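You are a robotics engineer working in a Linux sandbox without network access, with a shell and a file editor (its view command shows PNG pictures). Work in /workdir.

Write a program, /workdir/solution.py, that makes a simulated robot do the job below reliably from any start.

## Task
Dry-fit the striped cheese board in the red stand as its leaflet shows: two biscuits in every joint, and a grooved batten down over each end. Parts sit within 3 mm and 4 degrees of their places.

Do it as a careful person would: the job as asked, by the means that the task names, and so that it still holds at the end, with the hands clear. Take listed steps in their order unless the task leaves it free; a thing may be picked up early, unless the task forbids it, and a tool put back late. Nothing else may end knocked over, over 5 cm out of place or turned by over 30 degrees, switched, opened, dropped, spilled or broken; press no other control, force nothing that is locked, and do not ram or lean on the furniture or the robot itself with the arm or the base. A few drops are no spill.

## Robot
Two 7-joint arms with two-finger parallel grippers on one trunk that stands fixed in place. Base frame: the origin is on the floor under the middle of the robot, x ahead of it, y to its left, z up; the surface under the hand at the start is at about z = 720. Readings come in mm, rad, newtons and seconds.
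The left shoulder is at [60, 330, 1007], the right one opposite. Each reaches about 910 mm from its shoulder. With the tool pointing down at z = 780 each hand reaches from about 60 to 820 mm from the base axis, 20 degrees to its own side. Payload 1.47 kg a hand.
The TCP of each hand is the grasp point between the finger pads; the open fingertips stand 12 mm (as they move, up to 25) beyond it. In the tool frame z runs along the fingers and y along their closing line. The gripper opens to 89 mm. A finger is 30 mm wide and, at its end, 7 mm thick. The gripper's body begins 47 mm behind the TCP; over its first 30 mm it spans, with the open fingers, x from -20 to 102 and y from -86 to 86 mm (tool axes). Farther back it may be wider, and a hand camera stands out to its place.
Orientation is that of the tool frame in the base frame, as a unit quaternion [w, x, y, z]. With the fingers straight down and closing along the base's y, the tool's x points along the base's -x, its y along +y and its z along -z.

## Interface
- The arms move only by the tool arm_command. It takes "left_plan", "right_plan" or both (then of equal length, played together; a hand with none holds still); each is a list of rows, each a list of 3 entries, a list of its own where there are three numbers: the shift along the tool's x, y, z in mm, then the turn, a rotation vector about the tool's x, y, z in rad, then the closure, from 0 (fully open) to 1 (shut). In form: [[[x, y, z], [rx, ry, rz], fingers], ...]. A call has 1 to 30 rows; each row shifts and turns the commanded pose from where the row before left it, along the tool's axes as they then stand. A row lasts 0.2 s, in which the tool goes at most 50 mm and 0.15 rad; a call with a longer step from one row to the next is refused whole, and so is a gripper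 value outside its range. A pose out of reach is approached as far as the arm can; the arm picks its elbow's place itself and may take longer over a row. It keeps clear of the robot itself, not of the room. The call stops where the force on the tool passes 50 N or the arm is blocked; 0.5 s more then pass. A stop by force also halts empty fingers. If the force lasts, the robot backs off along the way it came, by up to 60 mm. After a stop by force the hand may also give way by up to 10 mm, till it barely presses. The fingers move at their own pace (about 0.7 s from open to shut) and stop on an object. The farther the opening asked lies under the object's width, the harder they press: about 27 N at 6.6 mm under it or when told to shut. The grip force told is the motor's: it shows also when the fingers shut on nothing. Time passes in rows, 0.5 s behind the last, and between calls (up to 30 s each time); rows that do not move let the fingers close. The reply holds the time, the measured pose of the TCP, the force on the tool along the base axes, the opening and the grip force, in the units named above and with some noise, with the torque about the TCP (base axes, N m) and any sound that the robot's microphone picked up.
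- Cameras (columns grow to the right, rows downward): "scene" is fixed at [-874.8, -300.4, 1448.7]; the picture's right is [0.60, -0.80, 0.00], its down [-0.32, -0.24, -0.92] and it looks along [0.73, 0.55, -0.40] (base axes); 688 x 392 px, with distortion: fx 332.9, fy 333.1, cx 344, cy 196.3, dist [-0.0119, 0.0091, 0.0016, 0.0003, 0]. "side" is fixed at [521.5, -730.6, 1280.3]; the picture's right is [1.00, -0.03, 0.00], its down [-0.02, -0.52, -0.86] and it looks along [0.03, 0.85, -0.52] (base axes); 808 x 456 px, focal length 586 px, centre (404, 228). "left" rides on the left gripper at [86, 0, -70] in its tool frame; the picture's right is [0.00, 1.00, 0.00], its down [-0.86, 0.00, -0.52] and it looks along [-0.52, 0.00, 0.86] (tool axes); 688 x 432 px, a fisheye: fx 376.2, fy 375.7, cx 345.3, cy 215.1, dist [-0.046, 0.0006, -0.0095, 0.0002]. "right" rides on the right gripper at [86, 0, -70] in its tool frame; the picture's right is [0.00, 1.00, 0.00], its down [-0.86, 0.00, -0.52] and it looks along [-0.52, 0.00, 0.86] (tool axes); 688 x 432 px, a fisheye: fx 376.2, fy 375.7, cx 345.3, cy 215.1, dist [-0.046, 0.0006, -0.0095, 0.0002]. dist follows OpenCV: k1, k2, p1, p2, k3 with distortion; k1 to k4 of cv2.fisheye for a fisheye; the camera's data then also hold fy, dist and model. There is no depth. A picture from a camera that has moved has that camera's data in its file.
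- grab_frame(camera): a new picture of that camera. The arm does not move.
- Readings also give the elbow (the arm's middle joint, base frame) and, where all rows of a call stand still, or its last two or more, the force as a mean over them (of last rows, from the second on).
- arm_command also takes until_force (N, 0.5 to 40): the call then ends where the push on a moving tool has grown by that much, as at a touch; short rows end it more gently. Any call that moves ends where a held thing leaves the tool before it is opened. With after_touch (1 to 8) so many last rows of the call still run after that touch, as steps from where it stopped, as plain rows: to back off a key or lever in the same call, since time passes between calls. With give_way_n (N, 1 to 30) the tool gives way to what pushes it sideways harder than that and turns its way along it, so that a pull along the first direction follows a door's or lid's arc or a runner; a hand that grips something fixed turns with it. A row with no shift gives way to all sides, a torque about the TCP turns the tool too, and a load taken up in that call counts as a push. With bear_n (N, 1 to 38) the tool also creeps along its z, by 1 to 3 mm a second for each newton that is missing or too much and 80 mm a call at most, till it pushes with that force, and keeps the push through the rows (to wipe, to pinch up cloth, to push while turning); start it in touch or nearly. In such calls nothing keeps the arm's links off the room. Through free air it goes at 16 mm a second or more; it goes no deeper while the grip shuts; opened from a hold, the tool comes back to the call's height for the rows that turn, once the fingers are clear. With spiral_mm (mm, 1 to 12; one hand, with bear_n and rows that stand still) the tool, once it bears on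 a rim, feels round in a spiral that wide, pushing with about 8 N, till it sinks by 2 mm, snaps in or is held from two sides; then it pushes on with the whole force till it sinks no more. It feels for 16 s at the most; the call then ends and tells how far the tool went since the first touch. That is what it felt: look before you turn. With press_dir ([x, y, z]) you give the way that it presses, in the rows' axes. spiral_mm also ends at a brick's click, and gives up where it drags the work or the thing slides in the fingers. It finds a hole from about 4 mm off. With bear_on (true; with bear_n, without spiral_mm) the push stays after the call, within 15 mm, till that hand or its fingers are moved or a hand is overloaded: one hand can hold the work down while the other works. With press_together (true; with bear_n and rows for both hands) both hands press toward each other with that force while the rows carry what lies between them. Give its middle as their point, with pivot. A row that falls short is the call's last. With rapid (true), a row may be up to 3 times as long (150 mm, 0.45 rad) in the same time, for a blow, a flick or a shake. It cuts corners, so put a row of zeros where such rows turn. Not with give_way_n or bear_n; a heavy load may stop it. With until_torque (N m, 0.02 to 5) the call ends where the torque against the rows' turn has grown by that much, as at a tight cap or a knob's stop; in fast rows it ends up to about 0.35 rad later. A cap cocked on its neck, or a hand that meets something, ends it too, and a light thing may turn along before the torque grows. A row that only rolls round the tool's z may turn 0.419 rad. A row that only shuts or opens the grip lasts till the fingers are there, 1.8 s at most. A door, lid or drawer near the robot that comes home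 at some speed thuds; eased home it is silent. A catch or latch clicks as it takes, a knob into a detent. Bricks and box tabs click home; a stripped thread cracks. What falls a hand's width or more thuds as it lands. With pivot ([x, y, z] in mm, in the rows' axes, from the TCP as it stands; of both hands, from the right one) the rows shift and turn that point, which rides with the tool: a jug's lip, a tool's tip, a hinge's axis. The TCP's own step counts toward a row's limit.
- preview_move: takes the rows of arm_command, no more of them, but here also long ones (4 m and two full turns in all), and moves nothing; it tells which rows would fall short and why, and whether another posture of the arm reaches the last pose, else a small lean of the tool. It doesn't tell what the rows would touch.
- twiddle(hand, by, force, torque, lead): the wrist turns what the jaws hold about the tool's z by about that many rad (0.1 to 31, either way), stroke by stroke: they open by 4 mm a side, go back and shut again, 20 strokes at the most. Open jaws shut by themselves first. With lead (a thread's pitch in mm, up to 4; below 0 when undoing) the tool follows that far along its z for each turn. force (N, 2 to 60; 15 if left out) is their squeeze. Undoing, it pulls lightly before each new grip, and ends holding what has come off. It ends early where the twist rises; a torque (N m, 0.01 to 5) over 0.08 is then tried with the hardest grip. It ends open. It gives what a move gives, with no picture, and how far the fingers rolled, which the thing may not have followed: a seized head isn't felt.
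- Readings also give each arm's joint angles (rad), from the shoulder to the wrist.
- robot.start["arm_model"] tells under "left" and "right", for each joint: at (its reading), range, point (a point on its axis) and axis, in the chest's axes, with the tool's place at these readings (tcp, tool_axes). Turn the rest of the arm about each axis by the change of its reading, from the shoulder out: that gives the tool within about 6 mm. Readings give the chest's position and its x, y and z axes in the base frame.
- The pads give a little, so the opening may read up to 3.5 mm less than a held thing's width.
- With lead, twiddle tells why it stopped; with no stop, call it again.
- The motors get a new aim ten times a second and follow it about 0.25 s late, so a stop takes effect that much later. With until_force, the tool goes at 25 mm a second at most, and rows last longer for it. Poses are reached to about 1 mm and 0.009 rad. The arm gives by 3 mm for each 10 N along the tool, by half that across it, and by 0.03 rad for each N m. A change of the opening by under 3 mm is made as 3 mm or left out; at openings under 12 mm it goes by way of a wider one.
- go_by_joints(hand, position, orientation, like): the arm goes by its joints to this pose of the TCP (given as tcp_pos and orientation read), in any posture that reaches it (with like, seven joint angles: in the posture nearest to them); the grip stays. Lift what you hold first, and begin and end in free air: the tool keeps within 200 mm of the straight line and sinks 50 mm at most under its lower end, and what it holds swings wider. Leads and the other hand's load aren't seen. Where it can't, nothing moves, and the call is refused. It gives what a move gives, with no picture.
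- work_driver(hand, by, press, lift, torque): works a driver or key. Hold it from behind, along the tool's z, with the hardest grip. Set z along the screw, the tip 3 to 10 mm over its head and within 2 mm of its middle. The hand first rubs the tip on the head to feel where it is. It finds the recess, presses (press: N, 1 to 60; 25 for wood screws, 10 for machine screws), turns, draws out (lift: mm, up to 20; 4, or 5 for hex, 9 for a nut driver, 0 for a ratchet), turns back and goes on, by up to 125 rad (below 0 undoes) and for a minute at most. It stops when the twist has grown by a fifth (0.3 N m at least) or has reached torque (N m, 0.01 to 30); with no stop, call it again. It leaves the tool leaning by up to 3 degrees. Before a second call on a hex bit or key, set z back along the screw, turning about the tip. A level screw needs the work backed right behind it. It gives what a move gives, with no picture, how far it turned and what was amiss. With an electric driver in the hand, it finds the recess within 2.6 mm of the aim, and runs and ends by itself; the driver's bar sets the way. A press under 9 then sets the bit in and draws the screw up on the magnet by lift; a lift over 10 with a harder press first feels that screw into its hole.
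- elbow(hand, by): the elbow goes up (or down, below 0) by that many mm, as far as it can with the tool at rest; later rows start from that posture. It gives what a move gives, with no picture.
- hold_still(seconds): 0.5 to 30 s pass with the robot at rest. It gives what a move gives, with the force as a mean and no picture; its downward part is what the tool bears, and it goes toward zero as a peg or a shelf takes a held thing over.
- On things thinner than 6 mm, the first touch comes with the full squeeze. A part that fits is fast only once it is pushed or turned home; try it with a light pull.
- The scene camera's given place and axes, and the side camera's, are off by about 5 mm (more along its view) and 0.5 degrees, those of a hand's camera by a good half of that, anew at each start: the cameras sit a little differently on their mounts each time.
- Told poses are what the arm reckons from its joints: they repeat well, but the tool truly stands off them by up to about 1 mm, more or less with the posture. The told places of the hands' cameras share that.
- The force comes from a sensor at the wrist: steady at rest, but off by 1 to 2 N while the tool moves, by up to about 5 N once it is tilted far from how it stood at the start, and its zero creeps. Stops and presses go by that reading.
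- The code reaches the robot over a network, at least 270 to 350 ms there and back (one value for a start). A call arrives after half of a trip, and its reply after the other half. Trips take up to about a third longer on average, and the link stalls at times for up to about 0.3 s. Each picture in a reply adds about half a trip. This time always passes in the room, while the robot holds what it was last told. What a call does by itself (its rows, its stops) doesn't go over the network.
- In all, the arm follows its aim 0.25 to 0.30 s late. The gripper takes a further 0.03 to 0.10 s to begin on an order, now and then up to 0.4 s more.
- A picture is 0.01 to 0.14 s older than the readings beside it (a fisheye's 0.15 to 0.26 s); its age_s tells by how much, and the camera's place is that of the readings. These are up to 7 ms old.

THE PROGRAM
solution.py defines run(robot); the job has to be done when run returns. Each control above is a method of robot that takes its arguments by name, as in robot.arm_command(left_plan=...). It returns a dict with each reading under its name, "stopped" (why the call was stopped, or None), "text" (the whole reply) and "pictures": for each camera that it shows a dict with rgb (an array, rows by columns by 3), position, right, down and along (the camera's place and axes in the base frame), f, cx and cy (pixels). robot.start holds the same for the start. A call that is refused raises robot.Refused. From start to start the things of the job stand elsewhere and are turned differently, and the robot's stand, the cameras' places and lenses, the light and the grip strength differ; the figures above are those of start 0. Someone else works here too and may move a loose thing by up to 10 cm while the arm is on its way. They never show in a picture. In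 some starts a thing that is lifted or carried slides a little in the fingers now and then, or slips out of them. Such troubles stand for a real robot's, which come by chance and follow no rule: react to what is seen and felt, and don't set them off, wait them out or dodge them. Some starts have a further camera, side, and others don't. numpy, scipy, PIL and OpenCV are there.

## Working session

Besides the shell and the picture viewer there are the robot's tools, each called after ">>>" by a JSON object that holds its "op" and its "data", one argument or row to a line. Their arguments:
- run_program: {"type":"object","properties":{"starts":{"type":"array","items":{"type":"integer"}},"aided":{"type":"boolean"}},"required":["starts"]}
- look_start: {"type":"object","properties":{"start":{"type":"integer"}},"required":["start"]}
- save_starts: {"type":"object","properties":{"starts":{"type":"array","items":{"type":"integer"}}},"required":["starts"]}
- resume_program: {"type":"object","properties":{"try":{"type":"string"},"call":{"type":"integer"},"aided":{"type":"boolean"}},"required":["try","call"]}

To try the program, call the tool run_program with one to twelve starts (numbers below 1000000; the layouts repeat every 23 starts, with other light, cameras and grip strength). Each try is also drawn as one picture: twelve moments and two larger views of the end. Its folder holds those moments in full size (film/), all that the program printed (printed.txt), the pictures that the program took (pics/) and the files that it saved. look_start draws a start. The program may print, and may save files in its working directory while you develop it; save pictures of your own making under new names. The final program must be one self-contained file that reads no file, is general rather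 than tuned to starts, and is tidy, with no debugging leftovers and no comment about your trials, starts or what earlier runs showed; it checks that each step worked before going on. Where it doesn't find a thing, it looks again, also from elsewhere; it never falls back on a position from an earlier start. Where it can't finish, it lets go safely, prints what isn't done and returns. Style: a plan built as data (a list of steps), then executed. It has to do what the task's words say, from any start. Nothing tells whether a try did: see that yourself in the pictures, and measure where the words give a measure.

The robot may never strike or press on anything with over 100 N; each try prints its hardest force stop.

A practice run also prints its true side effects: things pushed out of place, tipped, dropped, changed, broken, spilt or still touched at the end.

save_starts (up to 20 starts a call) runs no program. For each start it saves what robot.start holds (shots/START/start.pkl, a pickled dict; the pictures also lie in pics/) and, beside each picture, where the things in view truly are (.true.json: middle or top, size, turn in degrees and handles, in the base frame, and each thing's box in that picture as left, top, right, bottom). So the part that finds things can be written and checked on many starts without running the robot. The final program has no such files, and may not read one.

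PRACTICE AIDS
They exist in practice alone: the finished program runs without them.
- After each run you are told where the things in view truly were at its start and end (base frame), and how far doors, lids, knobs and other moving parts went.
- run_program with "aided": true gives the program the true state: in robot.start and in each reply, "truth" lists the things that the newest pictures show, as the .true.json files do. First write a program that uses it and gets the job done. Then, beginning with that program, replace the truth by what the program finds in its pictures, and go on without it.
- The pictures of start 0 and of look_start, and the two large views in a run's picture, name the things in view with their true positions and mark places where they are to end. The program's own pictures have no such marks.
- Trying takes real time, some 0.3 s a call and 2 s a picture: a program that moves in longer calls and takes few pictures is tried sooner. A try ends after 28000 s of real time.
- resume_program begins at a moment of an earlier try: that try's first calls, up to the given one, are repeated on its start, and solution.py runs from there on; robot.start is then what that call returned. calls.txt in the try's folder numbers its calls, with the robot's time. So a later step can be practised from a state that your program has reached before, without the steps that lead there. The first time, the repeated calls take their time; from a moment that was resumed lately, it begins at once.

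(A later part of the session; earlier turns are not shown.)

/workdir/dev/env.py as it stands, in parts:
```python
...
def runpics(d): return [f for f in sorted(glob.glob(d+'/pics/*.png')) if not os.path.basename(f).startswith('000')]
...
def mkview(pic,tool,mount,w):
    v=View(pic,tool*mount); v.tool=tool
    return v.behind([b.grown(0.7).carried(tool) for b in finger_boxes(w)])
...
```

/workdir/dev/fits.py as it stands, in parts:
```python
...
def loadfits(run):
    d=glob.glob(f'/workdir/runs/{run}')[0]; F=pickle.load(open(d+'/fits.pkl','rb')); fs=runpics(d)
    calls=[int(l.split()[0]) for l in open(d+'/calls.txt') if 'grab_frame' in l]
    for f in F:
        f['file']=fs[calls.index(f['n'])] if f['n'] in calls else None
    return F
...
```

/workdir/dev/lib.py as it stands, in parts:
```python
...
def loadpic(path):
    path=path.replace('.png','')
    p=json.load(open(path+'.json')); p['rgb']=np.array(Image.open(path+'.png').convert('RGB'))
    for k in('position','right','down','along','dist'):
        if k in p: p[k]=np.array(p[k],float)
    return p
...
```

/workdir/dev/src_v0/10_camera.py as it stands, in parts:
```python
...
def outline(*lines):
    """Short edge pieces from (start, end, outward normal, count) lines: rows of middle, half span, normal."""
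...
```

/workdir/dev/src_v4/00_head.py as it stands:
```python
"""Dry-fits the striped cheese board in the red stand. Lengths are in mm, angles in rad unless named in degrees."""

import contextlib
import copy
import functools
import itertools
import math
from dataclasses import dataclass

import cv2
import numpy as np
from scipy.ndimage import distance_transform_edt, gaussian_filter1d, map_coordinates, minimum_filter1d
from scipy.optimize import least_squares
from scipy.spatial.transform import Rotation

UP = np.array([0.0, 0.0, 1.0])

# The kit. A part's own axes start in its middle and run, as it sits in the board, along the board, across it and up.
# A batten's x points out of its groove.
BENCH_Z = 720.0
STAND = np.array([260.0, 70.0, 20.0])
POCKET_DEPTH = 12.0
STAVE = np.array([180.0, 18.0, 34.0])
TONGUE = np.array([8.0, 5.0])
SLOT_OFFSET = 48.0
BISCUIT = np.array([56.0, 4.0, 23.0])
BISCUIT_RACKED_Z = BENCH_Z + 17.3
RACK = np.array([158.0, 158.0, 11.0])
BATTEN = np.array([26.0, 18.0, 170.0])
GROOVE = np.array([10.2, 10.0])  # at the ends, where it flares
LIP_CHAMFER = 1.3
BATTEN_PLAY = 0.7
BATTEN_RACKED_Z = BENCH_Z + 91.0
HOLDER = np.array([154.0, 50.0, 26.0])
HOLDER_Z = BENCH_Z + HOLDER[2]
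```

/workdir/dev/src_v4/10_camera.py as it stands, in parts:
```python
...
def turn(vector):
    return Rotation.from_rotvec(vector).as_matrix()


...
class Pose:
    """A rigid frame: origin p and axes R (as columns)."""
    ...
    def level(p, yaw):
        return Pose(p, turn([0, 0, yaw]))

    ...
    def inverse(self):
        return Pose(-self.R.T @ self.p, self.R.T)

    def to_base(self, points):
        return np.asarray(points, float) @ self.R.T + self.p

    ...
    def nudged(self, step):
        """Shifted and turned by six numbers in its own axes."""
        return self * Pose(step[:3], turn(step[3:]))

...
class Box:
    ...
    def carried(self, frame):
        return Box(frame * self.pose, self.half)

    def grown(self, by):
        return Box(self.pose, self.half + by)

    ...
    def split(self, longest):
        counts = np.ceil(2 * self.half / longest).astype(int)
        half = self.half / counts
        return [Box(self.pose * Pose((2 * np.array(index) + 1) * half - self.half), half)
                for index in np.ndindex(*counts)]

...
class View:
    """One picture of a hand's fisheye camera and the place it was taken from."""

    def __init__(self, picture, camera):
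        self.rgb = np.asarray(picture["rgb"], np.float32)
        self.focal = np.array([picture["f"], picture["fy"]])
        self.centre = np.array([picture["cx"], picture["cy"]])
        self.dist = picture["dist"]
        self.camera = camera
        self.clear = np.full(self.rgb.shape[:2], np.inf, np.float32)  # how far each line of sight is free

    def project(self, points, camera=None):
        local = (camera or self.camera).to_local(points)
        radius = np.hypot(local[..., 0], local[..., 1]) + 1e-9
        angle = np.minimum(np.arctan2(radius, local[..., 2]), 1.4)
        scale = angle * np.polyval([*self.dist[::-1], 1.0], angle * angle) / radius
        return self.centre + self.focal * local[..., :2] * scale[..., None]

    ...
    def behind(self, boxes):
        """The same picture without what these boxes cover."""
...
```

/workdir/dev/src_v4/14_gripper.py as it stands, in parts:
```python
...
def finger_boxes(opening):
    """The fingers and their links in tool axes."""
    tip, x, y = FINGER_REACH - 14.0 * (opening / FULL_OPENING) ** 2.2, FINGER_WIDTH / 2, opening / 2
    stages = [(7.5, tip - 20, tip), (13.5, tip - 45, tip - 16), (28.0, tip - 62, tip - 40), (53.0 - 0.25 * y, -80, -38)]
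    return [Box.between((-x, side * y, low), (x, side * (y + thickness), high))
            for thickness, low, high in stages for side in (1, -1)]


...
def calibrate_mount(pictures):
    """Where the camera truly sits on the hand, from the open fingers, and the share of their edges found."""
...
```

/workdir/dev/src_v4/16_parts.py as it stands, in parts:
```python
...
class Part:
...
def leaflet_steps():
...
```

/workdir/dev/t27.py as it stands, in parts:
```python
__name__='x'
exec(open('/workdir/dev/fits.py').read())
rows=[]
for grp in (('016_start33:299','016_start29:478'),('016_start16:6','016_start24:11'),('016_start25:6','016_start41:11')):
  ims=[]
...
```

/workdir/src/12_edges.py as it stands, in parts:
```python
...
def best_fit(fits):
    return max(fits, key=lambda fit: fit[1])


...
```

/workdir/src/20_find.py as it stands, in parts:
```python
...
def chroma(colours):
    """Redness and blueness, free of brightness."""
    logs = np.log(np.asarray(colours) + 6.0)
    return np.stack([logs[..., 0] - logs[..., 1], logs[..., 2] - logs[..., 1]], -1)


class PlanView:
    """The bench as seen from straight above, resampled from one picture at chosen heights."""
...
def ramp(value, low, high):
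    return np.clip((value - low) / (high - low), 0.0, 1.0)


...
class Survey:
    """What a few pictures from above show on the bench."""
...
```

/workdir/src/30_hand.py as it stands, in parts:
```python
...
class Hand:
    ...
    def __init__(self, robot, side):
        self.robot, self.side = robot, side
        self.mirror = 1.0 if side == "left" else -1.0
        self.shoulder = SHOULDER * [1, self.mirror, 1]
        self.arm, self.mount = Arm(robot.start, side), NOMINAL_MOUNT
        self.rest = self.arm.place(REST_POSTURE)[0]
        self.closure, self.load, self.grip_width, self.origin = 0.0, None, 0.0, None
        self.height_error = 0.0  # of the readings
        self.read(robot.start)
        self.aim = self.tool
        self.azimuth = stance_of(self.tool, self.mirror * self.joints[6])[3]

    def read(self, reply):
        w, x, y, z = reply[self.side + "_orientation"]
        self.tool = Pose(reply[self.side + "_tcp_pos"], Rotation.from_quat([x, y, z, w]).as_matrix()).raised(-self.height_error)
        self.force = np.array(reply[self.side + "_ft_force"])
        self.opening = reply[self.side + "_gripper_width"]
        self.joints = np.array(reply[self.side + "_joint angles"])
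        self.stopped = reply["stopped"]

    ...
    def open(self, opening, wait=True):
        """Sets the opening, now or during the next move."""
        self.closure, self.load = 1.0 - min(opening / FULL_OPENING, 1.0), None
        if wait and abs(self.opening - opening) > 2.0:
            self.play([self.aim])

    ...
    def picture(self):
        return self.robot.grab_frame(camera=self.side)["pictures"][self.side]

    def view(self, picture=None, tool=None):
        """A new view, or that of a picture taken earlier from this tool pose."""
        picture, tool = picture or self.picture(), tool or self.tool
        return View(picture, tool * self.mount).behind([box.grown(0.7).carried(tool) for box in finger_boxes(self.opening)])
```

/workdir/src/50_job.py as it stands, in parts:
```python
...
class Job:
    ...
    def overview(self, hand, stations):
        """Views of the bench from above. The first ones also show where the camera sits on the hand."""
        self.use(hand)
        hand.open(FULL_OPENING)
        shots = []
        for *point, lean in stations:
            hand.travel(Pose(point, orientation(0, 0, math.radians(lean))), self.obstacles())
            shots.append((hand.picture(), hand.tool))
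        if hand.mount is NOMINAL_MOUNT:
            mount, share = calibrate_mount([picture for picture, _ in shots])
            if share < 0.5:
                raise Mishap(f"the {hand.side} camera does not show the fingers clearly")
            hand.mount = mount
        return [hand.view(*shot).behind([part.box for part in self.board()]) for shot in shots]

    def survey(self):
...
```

View /workdir/pics/a.png

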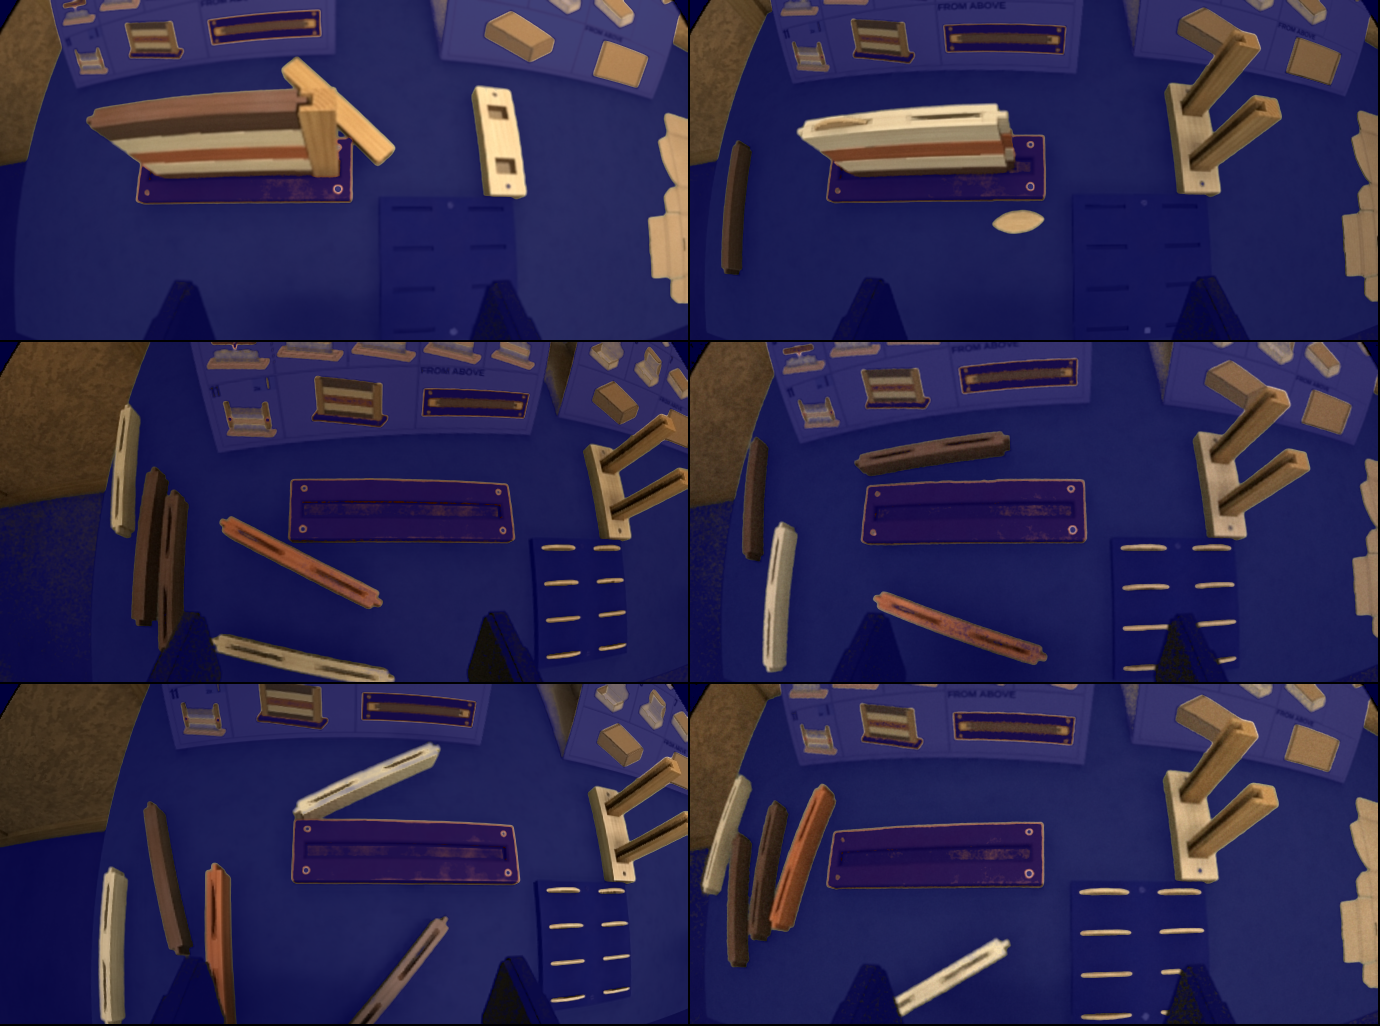

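```bash
cd /workdir && cat > src/22_stray.py <<'EOF'
# ---------------------------------------------------------------- finding parts that have fallen

def faces_of(shape):
    """Points over a part's faces, and the outward area that each stands for."""
    points, areas = [], []
    counts = np.clip(np.round(shape.half / 2.5), 2, 12).astype(int)
    for axis, way in itertools.product(range(3), (1, -1)):
        lines = [[way] if k == axis else (np.arange(n) + 0.5) * 2 / n - 1 for k, n in enumerate(counts)]
        face = np.stack(np.meshgrid(*lines), -1).reshape(-1, 3) * shape.half
        points += list(face)
        areas += [np.eye(3)[axis] * way * 4 * shape.half.prod() / shape.half[axis] / len(face)] * len(face)
    points, areas = np.array(points), np.array(areas)
    if shape is BISCUIT_SHAPE:
        taper = 1 - (points[:, 0] / shape.half[0]) ** 2
        points[:, 2], areas[:, :2] = points[:, 2] * taper, areas[:, :2] * taper[:, None]
    return points, areas


class StrayWood:
    """The wood in some pictures that the wooden things already known don't account for."""

    def __init__(self, views, wooden):
        self.views, self.maps = [view.behind(wooden) for view in views], []
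        for view in views:
            r, b = np.moveaxis(chroma(cv2.GaussianBlur(view.rgb, (0, 0), 0.7)) - chroma(view.bench), -1, 0)
            wood = ramp(r - b, 0.1, 0.25) * (1.0 - MATERIALS["red"](r, b, None))
            wood = cv2.medianBlur((2 * wood - 1).astype(np.float32), 3)
            known = view.behind([box.grown(2.5) for box in wooden]).clear
            self.maps.append(np.where(np.isinf(known), wood, 0.0).astype(np.float32))

    def evidence(self, points):
        """For each picture: 1 where it shows such wood, -1 where it shows none, 0 where it can't tell."""
        return [cv2.remap(image, view.project(points).astype(np.float32), None, cv2.INTER_LINEAR)
                for view, image in zip(self.views, self.maps)]

    def lumps(self):
        """The points of each space that such wood may fill, largest first."""
        grid = np.stack([PlanView.grid(BENCH_Z + height)[20:-20:2, ::2] for height in np.arange(2.0, 180.0, 5.0)])
        evidence = np.array([self.evidence(level) for level in grid])
        filled = (evidence.min(1) > -0.3) & ((evidence > 0.3).sum(1) >= 2)
        labels, count = label(filled, np.ones((3, 3, 3)))
        sizes = np.bincount(labels.ravel())[1:]
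        return [grid[labels == k + 1] for k in np.argsort(-sizes)[:6] if sizes[k] >= 12]

    def cover(self, faces, origins, turns):
        """For many poses of a part: how much such wood its outline covers in all pictures, less what else it covers,
        and how much of it the pictures can tell."""
        points, areas = (np.einsum("nij,mj->nmi", turns, vectors) for vectors in faces)
        points += origins[:, None]
        cover, told = 0.0, 0.0
        for view, evidence in zip(self.views, self.evidence(points)):
            sight = view.camera.p - points
            area = np.maximum(np.sum(areas * sight, axis=-1), 0.0) / np.linalg.norm(sight, axis=-1)
            cover, told = cover + np.sum(area * evidence, axis=1), told + np.sum(area * np.abs(evidence), axis=1)
        sunk = np.maximum(BENCH_Z - points[..., 2].min(1), 0.0)
        return cover - 0.03 * sunk * told, told

    def fit(self, shape, guess, spread):
        """Moves and turns a part till it best covers the wood. Returns its pose, the area covered, and what share
        that is of its outline."""
        rng, faces = np.random.default_rng(0), faces_of(shape)
        lengthwise = shape.half == shape.half.max()
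        mean, scatter = np.zeros(6), np.diag(np.square([*np.where(lengthwise, 2.0, 1.0) * spread, *np.where(lengthwise, 0.25, 0.12)]))
        for _ in range(14):
            steps = rng.multivariate_normal(mean, scatter, 100)
            cover, told = self.cover(faces, guess.to_base(steps[:, :3]), guess.R @ turn(steps[:, 3:]))
            best = np.argsort(-cover)[:16]
            scatter = 0.3 * scatter + 0.7 * (steps[best] - mean).T @ (steps[best] - mean) / len(best)
            mean = steps[best].mean(0)
        return guess.nudged(mean), cover.max(), cover.max() / max(told[best[0]], 1.0)

    def fit_rolled(self, shape, guess, spread):
        """The best fit for any roll about the part's length."""
        along = np.eye(3)[shape.half.argmax()]
        return best_fit(self.fit(shape, guess * Pose(R=turn(along * roll)), spread) for roll in ALL_YAWS[::15])

    def find(self, shape):
        """The pose of a part that lies about, or None."""
        fits = []
        for lump in self.lumps():
            middle = lump.mean(0)
            along = np.linalg.eigh(np.cov((lump - middle).T))[1][:, -1]
            if 0.4 < np.ptp(lump @ along) / (2 * shape.half.max()) < 2.0:
                R = Rotation.align_vectors([along, UP], np.roll(np.eye(3), -shape.half.argmax(), axis=0)[:2], [100, 1])[0]
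                fits.append(self.fit_rolled(shape, Pose(middle, R.as_matrix()), 6.0))
        fits = [fit for fit in fits if fit[2] > 0.6]
        return best_fit(fits)[0] if fits else None
EOF
python3 - <<'EOF'
def sub(f,a,b):
    s=open(f).read(); assert s.count(a)==1,(f,a,s.count(a)); open(f,'w').write(s.replace(a,b))
sub('/workdir/src/00_head.py','gaussian_filter1d, map_coordinates','gaussian_filter1d, label, map_coordinates')
sub('/workdir/src/10_camera.py','''    def __init__(self, picture, camera):''','''    def __init__(self, picture, camera, bench=None):''')
sub('/workdir/src/10_camera.py','''        self.camera = camera
''','''        self.camera = camera
        self.bench = bench  # the bench's colour in this camera
''')
sub('/workdir/src/30_hand.py','''        return View(picture, tool * self.mount).behind([box.grown(0.7).carried(tool) for box in finger_boxes(self.opening)])''',
'''        fingers = [box.grown(0.7).carried(tool) for box in finger_boxes(self.opening)]
        return View(picture, tool * self.mount, self.bench).behind(fingers)''')
sub('/workdir/src/30_hand.py','''        self.arm, self.mount = Arm(robot.start, side), NOMINAL_MOUNT
''','''        self.arm, self.mount, self.bench = Arm(robot.start, side), NOMINAL_MOUNT, None
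''')
sub('/workdir/src/50_job.py','''            hand.mount = mount
''','''            hand.mount = mount
            hand.bench = PlanView(hand.view(*shots[-1])).bench
''')
EOF
cat > dev/t28.py <<'EOF'
__name__='x'
exec(open('/workdir/dev/fits.py').read())
def views_of(run,calls_):
    d='/workdir/runs/'+run; fs=runpics(d)
    calls=[int(l.split()[0]) for l in open(d+'/calls.txt') if 'grab_frame' in l]
    M={s:calibrate_mount([loadpic(f) for f in sel])[0] for s,sel in(('left',fs[:2]),('right',fs[2:4]))}
    V=[]
    for n in calls_:
        f=fs[calls.index(n)]; p=loadpic(f); tool=told(p)*NOMINAL_MOUNT.inverse()
        v=mkview(p,tool,M['left' if 'left' in f else 'right'],88.8); v.bench=PlanView(v).bench; V.append(v)
    return V
steps=leaflet_steps()
for run,calls,y0,n,shape,extra in (('016_start33',[297,299,303,305,307,309,312,314],0,14,BATTEN_SHAPE,[]),('016_start29',[476,478,482,484,486,488,491,493],0,11,BISCUIT_SHAPE,[Part(TOP_STAVE,Pose.level([685,313,737],0.05)).box,*[Part(GROOVED_BATTEN,Pose.level([x,-310,811],1.57)).box for x in (730,800)]])):
    V=views_of(run,calls); st=Pose.level([725,y0,730],math.pi/2)
    wooden=[s.part.carried(st).box for s in steps[:n]]+extra+[Box(Pose([765,y0-310,733]),HOLDER/2)]
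    for VV in (V[:4],V):
        t=time.time(); W=StrayWood(VV,wooden); L=W.lumps(); print([(len(l),l.mean(0).round().tolist()) for l in L],time.time()-t)
        p=W.find(shape); print(run,p and (p.p,p.R.round(2).tolist()),time.time()-t)
EOF
python3 dev/t28.py
```

```text
[(93232, [820.0, 529.0, 808.0]), (7964, [625.0, -580.0, 777.0]), (7371, [881.0, -533.0, 793.0]), (2576, [899.0, -351.0, 776.0]), (1431, [766.0, -144.0, 748.0]), (1265, [905.0, 138.0, 770.0])] 0.4488511085510254
016_start33 (array([ 623.79, -643.92,  740.29]), [[-0.03, 0.05, -1.0], [0.98, -0.18, -0.04], [-0.18, -0.98, -0.05]]) 3.3563637733459473
[(55361, [865.0, 530.0, 818.0]), (23040, [648.0, -582.0, 827.0]), (5194, [889.0, -543.0, 790.0]), (2317, [901.0, -354.0, 774.0]), (1932, [801.0, -111.0, 736.0]), (1171, [906.0, 138.0, 771.0])] 0.7720191478729248
016_start33 (array([847.15, 497.43, 759.59]), [[-0.99, -0.1, 0.12], [-0.15, 0.36, -0.92], [0.05, -0.93, -0.37]]) 6.875550270080566
[(91934, [822.0, 527.0, 808.0]), (7311, [881.0, -531.0, 792.0]), (6663, [626.0, -580.0, 770.0]), (3446, [891.0, -338.0, 789.0]), (1887, [895.0, 77.0, 772.0]), (1471, [881.0, -83.0, 766.0])] 0.42923927307128906
016_start29 (array([896.48,  59.96, 766.59]), [[-0.69, -0.6, -0.42], [-0.47, -0.07, 0.88], [-0.55, 0.8, -0.23]]) 1.033226728439331
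[(55399, [866.0, 526.0, 818.0]), (24884, [644.0, -577.0, 827.0]), (5408, [890.0, -540.0, 790.0]), (2645, [899.0, -350.0, 782.0]), (1703, [896.0, 77.0, 772.0]), (689, [896.0, 199.0, 758.0])] 0.7957370281219482
016_start29 (array([894.09,  59.61, 766.32]), [[0.65, 0.61, -0.46], [0.53, 0.07, 0.84], [0.55, -0.79, -0.28]]) 2.622450113296509
```

```bash
cd /workdir && python3 - <<'EOF'
def sub(f,a,b):
    s=open(f).read(); assert s.count(a)==1,(f,a,s.count(a)); open(f,'w').write(s.replace(a,b))
f='/workdir/src/22_stray.py'
sub(f,'''    def lumps(self):
        """The points of each space that such wood may fill, largest first."""
        grid = np.stack([PlanView.grid(BENCH_Z + height)[20:-20:2, ::2] for height in np.arange(2.0, 180.0, 5.0)])
        evidence = np.array([self.evidence(level) for level in grid])
        filled = (evidence.min(1) > -0.3) & ((evidence > 0.3).sum(1) >= 2)
        labels, count = label(filled, np.ones((3, 3, 3)))
        sizes = np.bincount(labels.ravel())[1:]
        return [grid[labels == k + 1] for k in np.argsort(-sizes)[:6] if sizes[k] >= 12]
''','''    def lumps(self, area):
        """The points of each space that such wood may fill, over this area of the plan and down to near the bench."""
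        grid = np.stack([PlanView.grid(BENCH_Z + height)[::2, ::2] for height in np.arange(2.0, 180.0, 5.0)])
        evidence = np.array([self.evidence(level) for level in grid])
        labels, _ = label((evidence.min(1) > -0.3) & ((evidence > 0.3).sum(1) >= 2) & area[::2, ::2], np.ones((3, 3, 3)))
        lumps = [grid[labels == k] for k in np.unique(labels[:6])[1:]]
        return sorted([lump for lump in lumps if len(lump) >= 12], key=len)[-8:]
''')
sub(f,'''def faces_of(shape):
    """Points over a part's faces, and the outward area that each stands for."""
    points, areas = [], []
    counts = np.clip(np.round(shape.half / 2.5), 2, 12).astype(int)
''','''def faces_of(shape, margin=0.0):
    """Points over a part's faces, or a margin outside of them, and the outward area that each stands for."""
    points, areas, half = [], [], shape.half + margin
    counts = np.clip(np.round(half / 2.5), 2, 14).astype(int)
''')
sub(f,'''.reshape(-1, 3) * shape.half
''','''.reshape(-1, 3) * half
''')
sub(f,'''4 * shape.half.prod() / shape.half[axis] / len(face)]''','''4 * half.prod() / half[axis] / len(face)]''')
sub(f,'''(points[:, 0] / shape.half[0]) ** 2''','''(points[:, 0] / half[0]) ** 2''')
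sub(f,'''        """Moves and turns a part till it best covers the wood. Returns its pose, the area covered, and what share
        that is of its outline."""''','''        """Moves and turns a part till it best covers the wood. Returns its pose and the area covered."""''')
sub(f,'''        return guess.nudged(mean), cover.max(), cover.max() / max(told[best[0]], 1.0)
''','''        return guess.nudged(mean), cover.max()

    def likeness(self, shape, pose):
        """1 where there is such wood all over a part's outline and none round it."""
        (cover, told), (wide_cover, wide_told) = (self.cover(faces_of(shape, margin), pose.p[None], pose.R[None]) for margin in (0, 8))
        return (cover / (told + 50.0) - (wide_cover - cover) / (wide_told - told + 50.0)).item() / 2
''')
sub(f,'''    def find(self, shape):
        """The pose of a part that lies about, or None."""
        fits = []
        for lump in self.lumps():''','''    def find(self, shape, area):
        """The pose of a part that lies about in this area of the plan, and its likeness."""
        fits = [(None, 0.0)]
        for lump in self.lumps(area):''')
sub(f,'''                fits.append(self.fit_rolled(shape, Pose(middle, R.as_matrix()), 6.0))
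        fits = [fit for fit in fits if fit[2] > 0.6]
        return best_fit(fits)[0] if fits else None
''','''                pose, _ = self.fit_rolled(shape, Pose(middle, R.as_matrix()), 6.0)
                fits.append((pose, self.likeness(shape, pose)))
        return best_fit(fits)
''')
s=open('/workdir/dev/t28.py').read()
s=s.replace("L=W.lumps();","L=W.lumps(area);").replace("p=W.find(shape); print(run,p and (p.p,p.R.round(2).tolist()),","p,q=W.find(shape,area); print(run,q,p and (p.p,p.R.round(2).tolist()),")
s=s.replace("    for VV in","    bare=Survey(views_of(run,[4,6,9,11])).bare; area=cv2.morphologyEx(bare.astype(np.uint8),cv2.MORPH_CLOSE,np.ones((41,41),np.uint8))>0\n    for VV in")
open('/workdir/dev/t28.py','w').write(s)
EOF
python3 dev/t28.py
```

```text
[(12, [743.0, 132.0, 724.0]), (20, [688.0, -18.0, 738.0]), (22, [688.0, -95.0, 739.0]), (573, [847.0, -70.0, 734.0]), (1431, [766.0, -144.0, 748.0]), (3683, [860.0, -511.0, 816.0]), (4165, [865.0, 388.0, 830.0]), (4334, [623.0, -565.0, 793.0])] 0.577383279800415
016_start33 1.300419989936141 (array([ 806.01, -109.46,  731.86]), [[-0.67, -0.13, -0.73], [0.72, 0.13, -0.68], [0.18, -0.98, 0.0]]) 3.7040791511535645
[(13, [760.0, 65.0, 733.0]), (1918, [801.0, -111.0, 736.0]), (2759, [887.0, 402.0, 842.0]), (14859, [660.0, -571.0, 839.0])] 0.927842378616333
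016_start33 1.2915402379029883 (array([ 804.06, -109.15,  730.83]), [[-0.67, 0.12, -0.73], [0.72, -0.13, -0.68], [-0.18, -0.98, -0.0]]) 5.048752069473267
[(73, [878.0, 187.0, 762.0]), (238, [667.0, -100.0, 731.0]), (838, [756.0, 410.0, 837.0]), (1680, [876.0, -320.0, 804.0]), (3523, [626.0, -564.0, 785.0]), (4032, [863.0, -513.0, 812.0])] 0.539198637008667
016_start29 1.1688852941162784 (array([ 668.1 , -100.55,  724.67]), [[0.07, 0.06, -1.0], [-0.99, 0.1, -0.06], [0.09, 0.99, 0.07]]) 1.6779506206512451
[(36, [880.0, 186.0, 764.0]), (47, [886.0, -506.0, 758.0]), (74, [789.0, 408.0, 789.0]), (90, [760.0, 21.0, 747.0]), (217, [667.0, -100.0, 730.0]), (855, [884.0, -337.0, 799.0]), (2365, [872.0, -520.0, 814.0]), (16827, [652.0, -566.0, 837.0])] 0.9586913585662842
016_start29 1.168259680094757 (array([ 668.06, -101.4 ,  724.13]), [[0.07, -0.0, -1.0], [-0.99, 0.07, -0.07], [0.07, 1.0, 0.0]]) 4.30722713470459
```

```bash
cd /workdir && dev/build.sh dev/h.py && wc -l src/*.py solution.py && cat dev/build.sh && cat src/00_head.py src/10_camera.py
```

```text
    36 src/00_head.py
   140 src/10_camera.py
   243 src/12_edges.py
    50 src/14_gripper.py
    74 src/16_parts.py
   237 src/20_find.py
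    90 src/22_stray.py
    44 src/28_arm.py
   254 src/30_hand.py
   174 src/40_plan.py
   426 src/50_job.py
  1840 solution.py
  3608 total
#!/bin/bash
# dev/build.sh [harness.py]
cd /workdir; cat src/*.py > solution.py; for f in "$@"; do cat $f >> solution.py; done; python3 -c "exec(open('solution.py').read())"
"""Dry-fits the striped cheese board in the red stand. Lengths are in mm, angles in rad unless named in degrees."""

import contextlib
import copy
import functools
import itertools
import math
from dataclasses import dataclass

import cv2
import numpy as np
from scipy.ndimage import distance_transform_edt, gaussian_filter1d, label, map_coordinates, minimum_filter1d
from scipy.optimize import least_squares
from scipy.spatial.transform import Rotation

UP = np.array([0.0, 0.0, 1.0])

# The kit. A part's own axes start in its middle and run, as it sits in the board, along the board, across it and up.
# A batten's x points out of its groove.
BENCH_Z = 720.0
STAND = np.array([260.0, 70.0, 20.0])
POCKET_DEPTH = 12.0
STAVE = np.array([180.0, 18.0, 34.0])
TONGUE = np.array([8.0, 5.0])
SLOT_OFFSET = 48.0
BISCUIT = np.array([56.0, 4.0, 23.0])
BISCUIT_RACKED_Z = BENCH_Z + 17.3
RACK = np.array([158.0, 158.0, 11.0])
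BATTEN = np.array([26.0, 18.0, 170.0])
GROOVE = np.array([10.2, 10.0])  # at the ends, where it flares
LIP_CHAMFER = 1.3
BATTEN_PLAY = 0.7
BATTEN_RACKED_Z = BENCH_Z + 91.0
HOLDER = np.array([154.0, 50.0, 26.0])
HOLDER_Z = BENCH_Z + HOLDER[2]

# ---------------------------------------------------------------- poses, boxes and pictures

def turn(vector):
    return Rotation.from_rotvec(vector).as_matrix()


def turn_between(a, b):
    """Rotation vector, in base axes, that takes orientation a to b."""
    return Rotation.from_matrix(b @ a.T).as_rotvec()


class Pose:
    """A rigid frame: origin p and axes R (as columns)."""

    def __init__(self, p=(0, 0, 0), R=None):
        self.p = np.array(p, float)
        self.R = np.eye(3) if R is None else np.array(R, float)

    @staticmethod
    def level(p, yaw):
        return Pose(p, turn([0, 0, yaw]))

    @property
    def yaw(self):
        return math.atan2(self.R[1, 0], self.R[0, 0])

    def __mul__(self, other):
        return Pose(self.p + self.R @ other.p, self.R @ other.R)

    def inverse(self):
        return Pose(-self.R.T @ self.p, self.R.T)

    def to_base(self, points):
        return np.asarray(points, float) @ self.R.T + self.p

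    def to_local(self, points):
        return (np.asarray(points, float) - self.p) @ self.R

    def nudged(self, step):
        """Shifted and turned by six numbers in its own axes."""
        return self * Pose(step[:3], turn(step[3:]))

    def shifted(self, by):
        return Pose(self.p + by, self.R)

    def raised(self, height):
        return self.shifted(UP * height)

    def half_turned(self, axis=2):
        return self * Pose(R=np.diag(np.where(np.arange(3) == axis, 1.0, -1.0)))


def squared(pose, z):
    """A pose brought to this height, with the axis that is nearest to the vertical set upright."""
    axis = pose.R[:, np.abs(pose.R[2]).argmax()]
    return Pose([*pose.p[:2], z], turn(np.cross(axis * np.sign(axis[2]), UP)) @ pose.R)


@dataclass
class Box:
    pose: Pose
    half: np.ndarray

    @staticmethod
    def between(low, high):
        return Box(Pose(np.add(low, high) / 2), np.abs(np.subtract(high, low)) / 2)

    def carried(self, frame):
        return Box(frame * self.pose, self.half)

    def grown(self, by):
        return Box(self.pose, self.half + by)

    def distance(self, points):
        """Distance of points from the surface, below zero inside."""
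        beyond = np.abs(self.pose.to_local(points)) - self.half
        return np.linalg.norm(np.maximum(beyond, 0), axis=-1) + np.minimum(beyond.max(-1), 0)

    def points(self, spacing):
        """Points over the surface."""
        axes = [np.linspace(-h, h, int(2 * h / spacing) + 2) for h in self.half]
        grid = np.stack(np.meshgrid(*axes), -1).reshape(-1, 3)
        return self.pose.to_base(grid[np.any(np.abs(grid) > self.half - 1e-6, axis=1)])

    def corners(self):
        return self.points(np.inf)

    def split(self, longest):
        counts = np.ceil(2 * self.half / longest).astype(int)
        half = self.half / counts
        return [Box(self.pose * Pose((2 * np.array(index) + 1) * half - self.half), half)
                for index in np.ndindex(*counts)]

    def gap(self, other):
        return min(a.distance([*b.points(6.0), b.pose.p]).min() for a, b in ((self, other), (other, self)))


class View:
    """One picture of a hand's fisheye camera and the place it was taken from."""

    def __init__(self, picture, camera, bench=None):
        self.rgb = np.asarray(picture["rgb"], np.float32)
        self.focal = np.array([picture["f"], picture["fy"]])
        self.centre = np.array([picture["cx"], picture["cy"]])
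        self.dist = picture["dist"]
        self.camera = camera
        self.bench = bench  # the bench's colour in this camera
        self.clear = np.full(self.rgb.shape[:2], np.inf, np.float32)  # how far each line of sight is free

    def project(self, points, camera=None):
        local = (camera or self.camera).to_local(points)
        radius = np.hypot(local[..., 0], local[..., 1]) + 1e-9
        angle = np.minimum(np.arctan2(radius, local[..., 2]), 1.4)
        scale = angle * np.polyval([*self.dist[::-1], 1.0], angle * angle) / radius
        return self.centre + self.focal * local[..., :2] * scale[..., None]

    def sample(self, points):
        """Colours at base-frame points, and whether each is in the picture and not covered."""
        pixels = self.project(points).astype(np.float32)
        flat = pixels.reshape(-1, pixels.shape[-2], 2)
        colours = cv2.remap(self.rgb, flat, None, cv2.INTER_LINEAR, borderMode=cv2.BORDER_REPLICATE)
        clear = cv2.remap(self.clear, flat, None, cv2.INTER_NEAREST, borderValue=0.0).reshape(pixels.shape[:-1])
        inside = np.linalg.norm(pixels - self.centre, axis=-1) < 0.95 * self.focal[0]
        return colours.reshape(*clear.shape, 3), inside & (np.linalg.norm(points - self.camera.p, axis=-1) < clear)

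    def uncovered(self):
        view = copy.copy(self)
        view.clear = np.full_like(self.clear, np.inf)
        return view

    def behind(self, boxes):
        """The same picture without what these boxes cover."""
        view = copy.copy(self)
        for piece in itertools.chain(*[box.split(30.0) for box in boxes]):
            outline = cv2.convexHull(np.round(self.project(piece.corners())).astype(np.int32))
            cover = cv2.fillConvexPoly(np.full_like(self.clear, np.inf), outline, float(piece.distance(self.camera.p)))
            view.clear = np.minimum(view.clear, cover)
        return view
```

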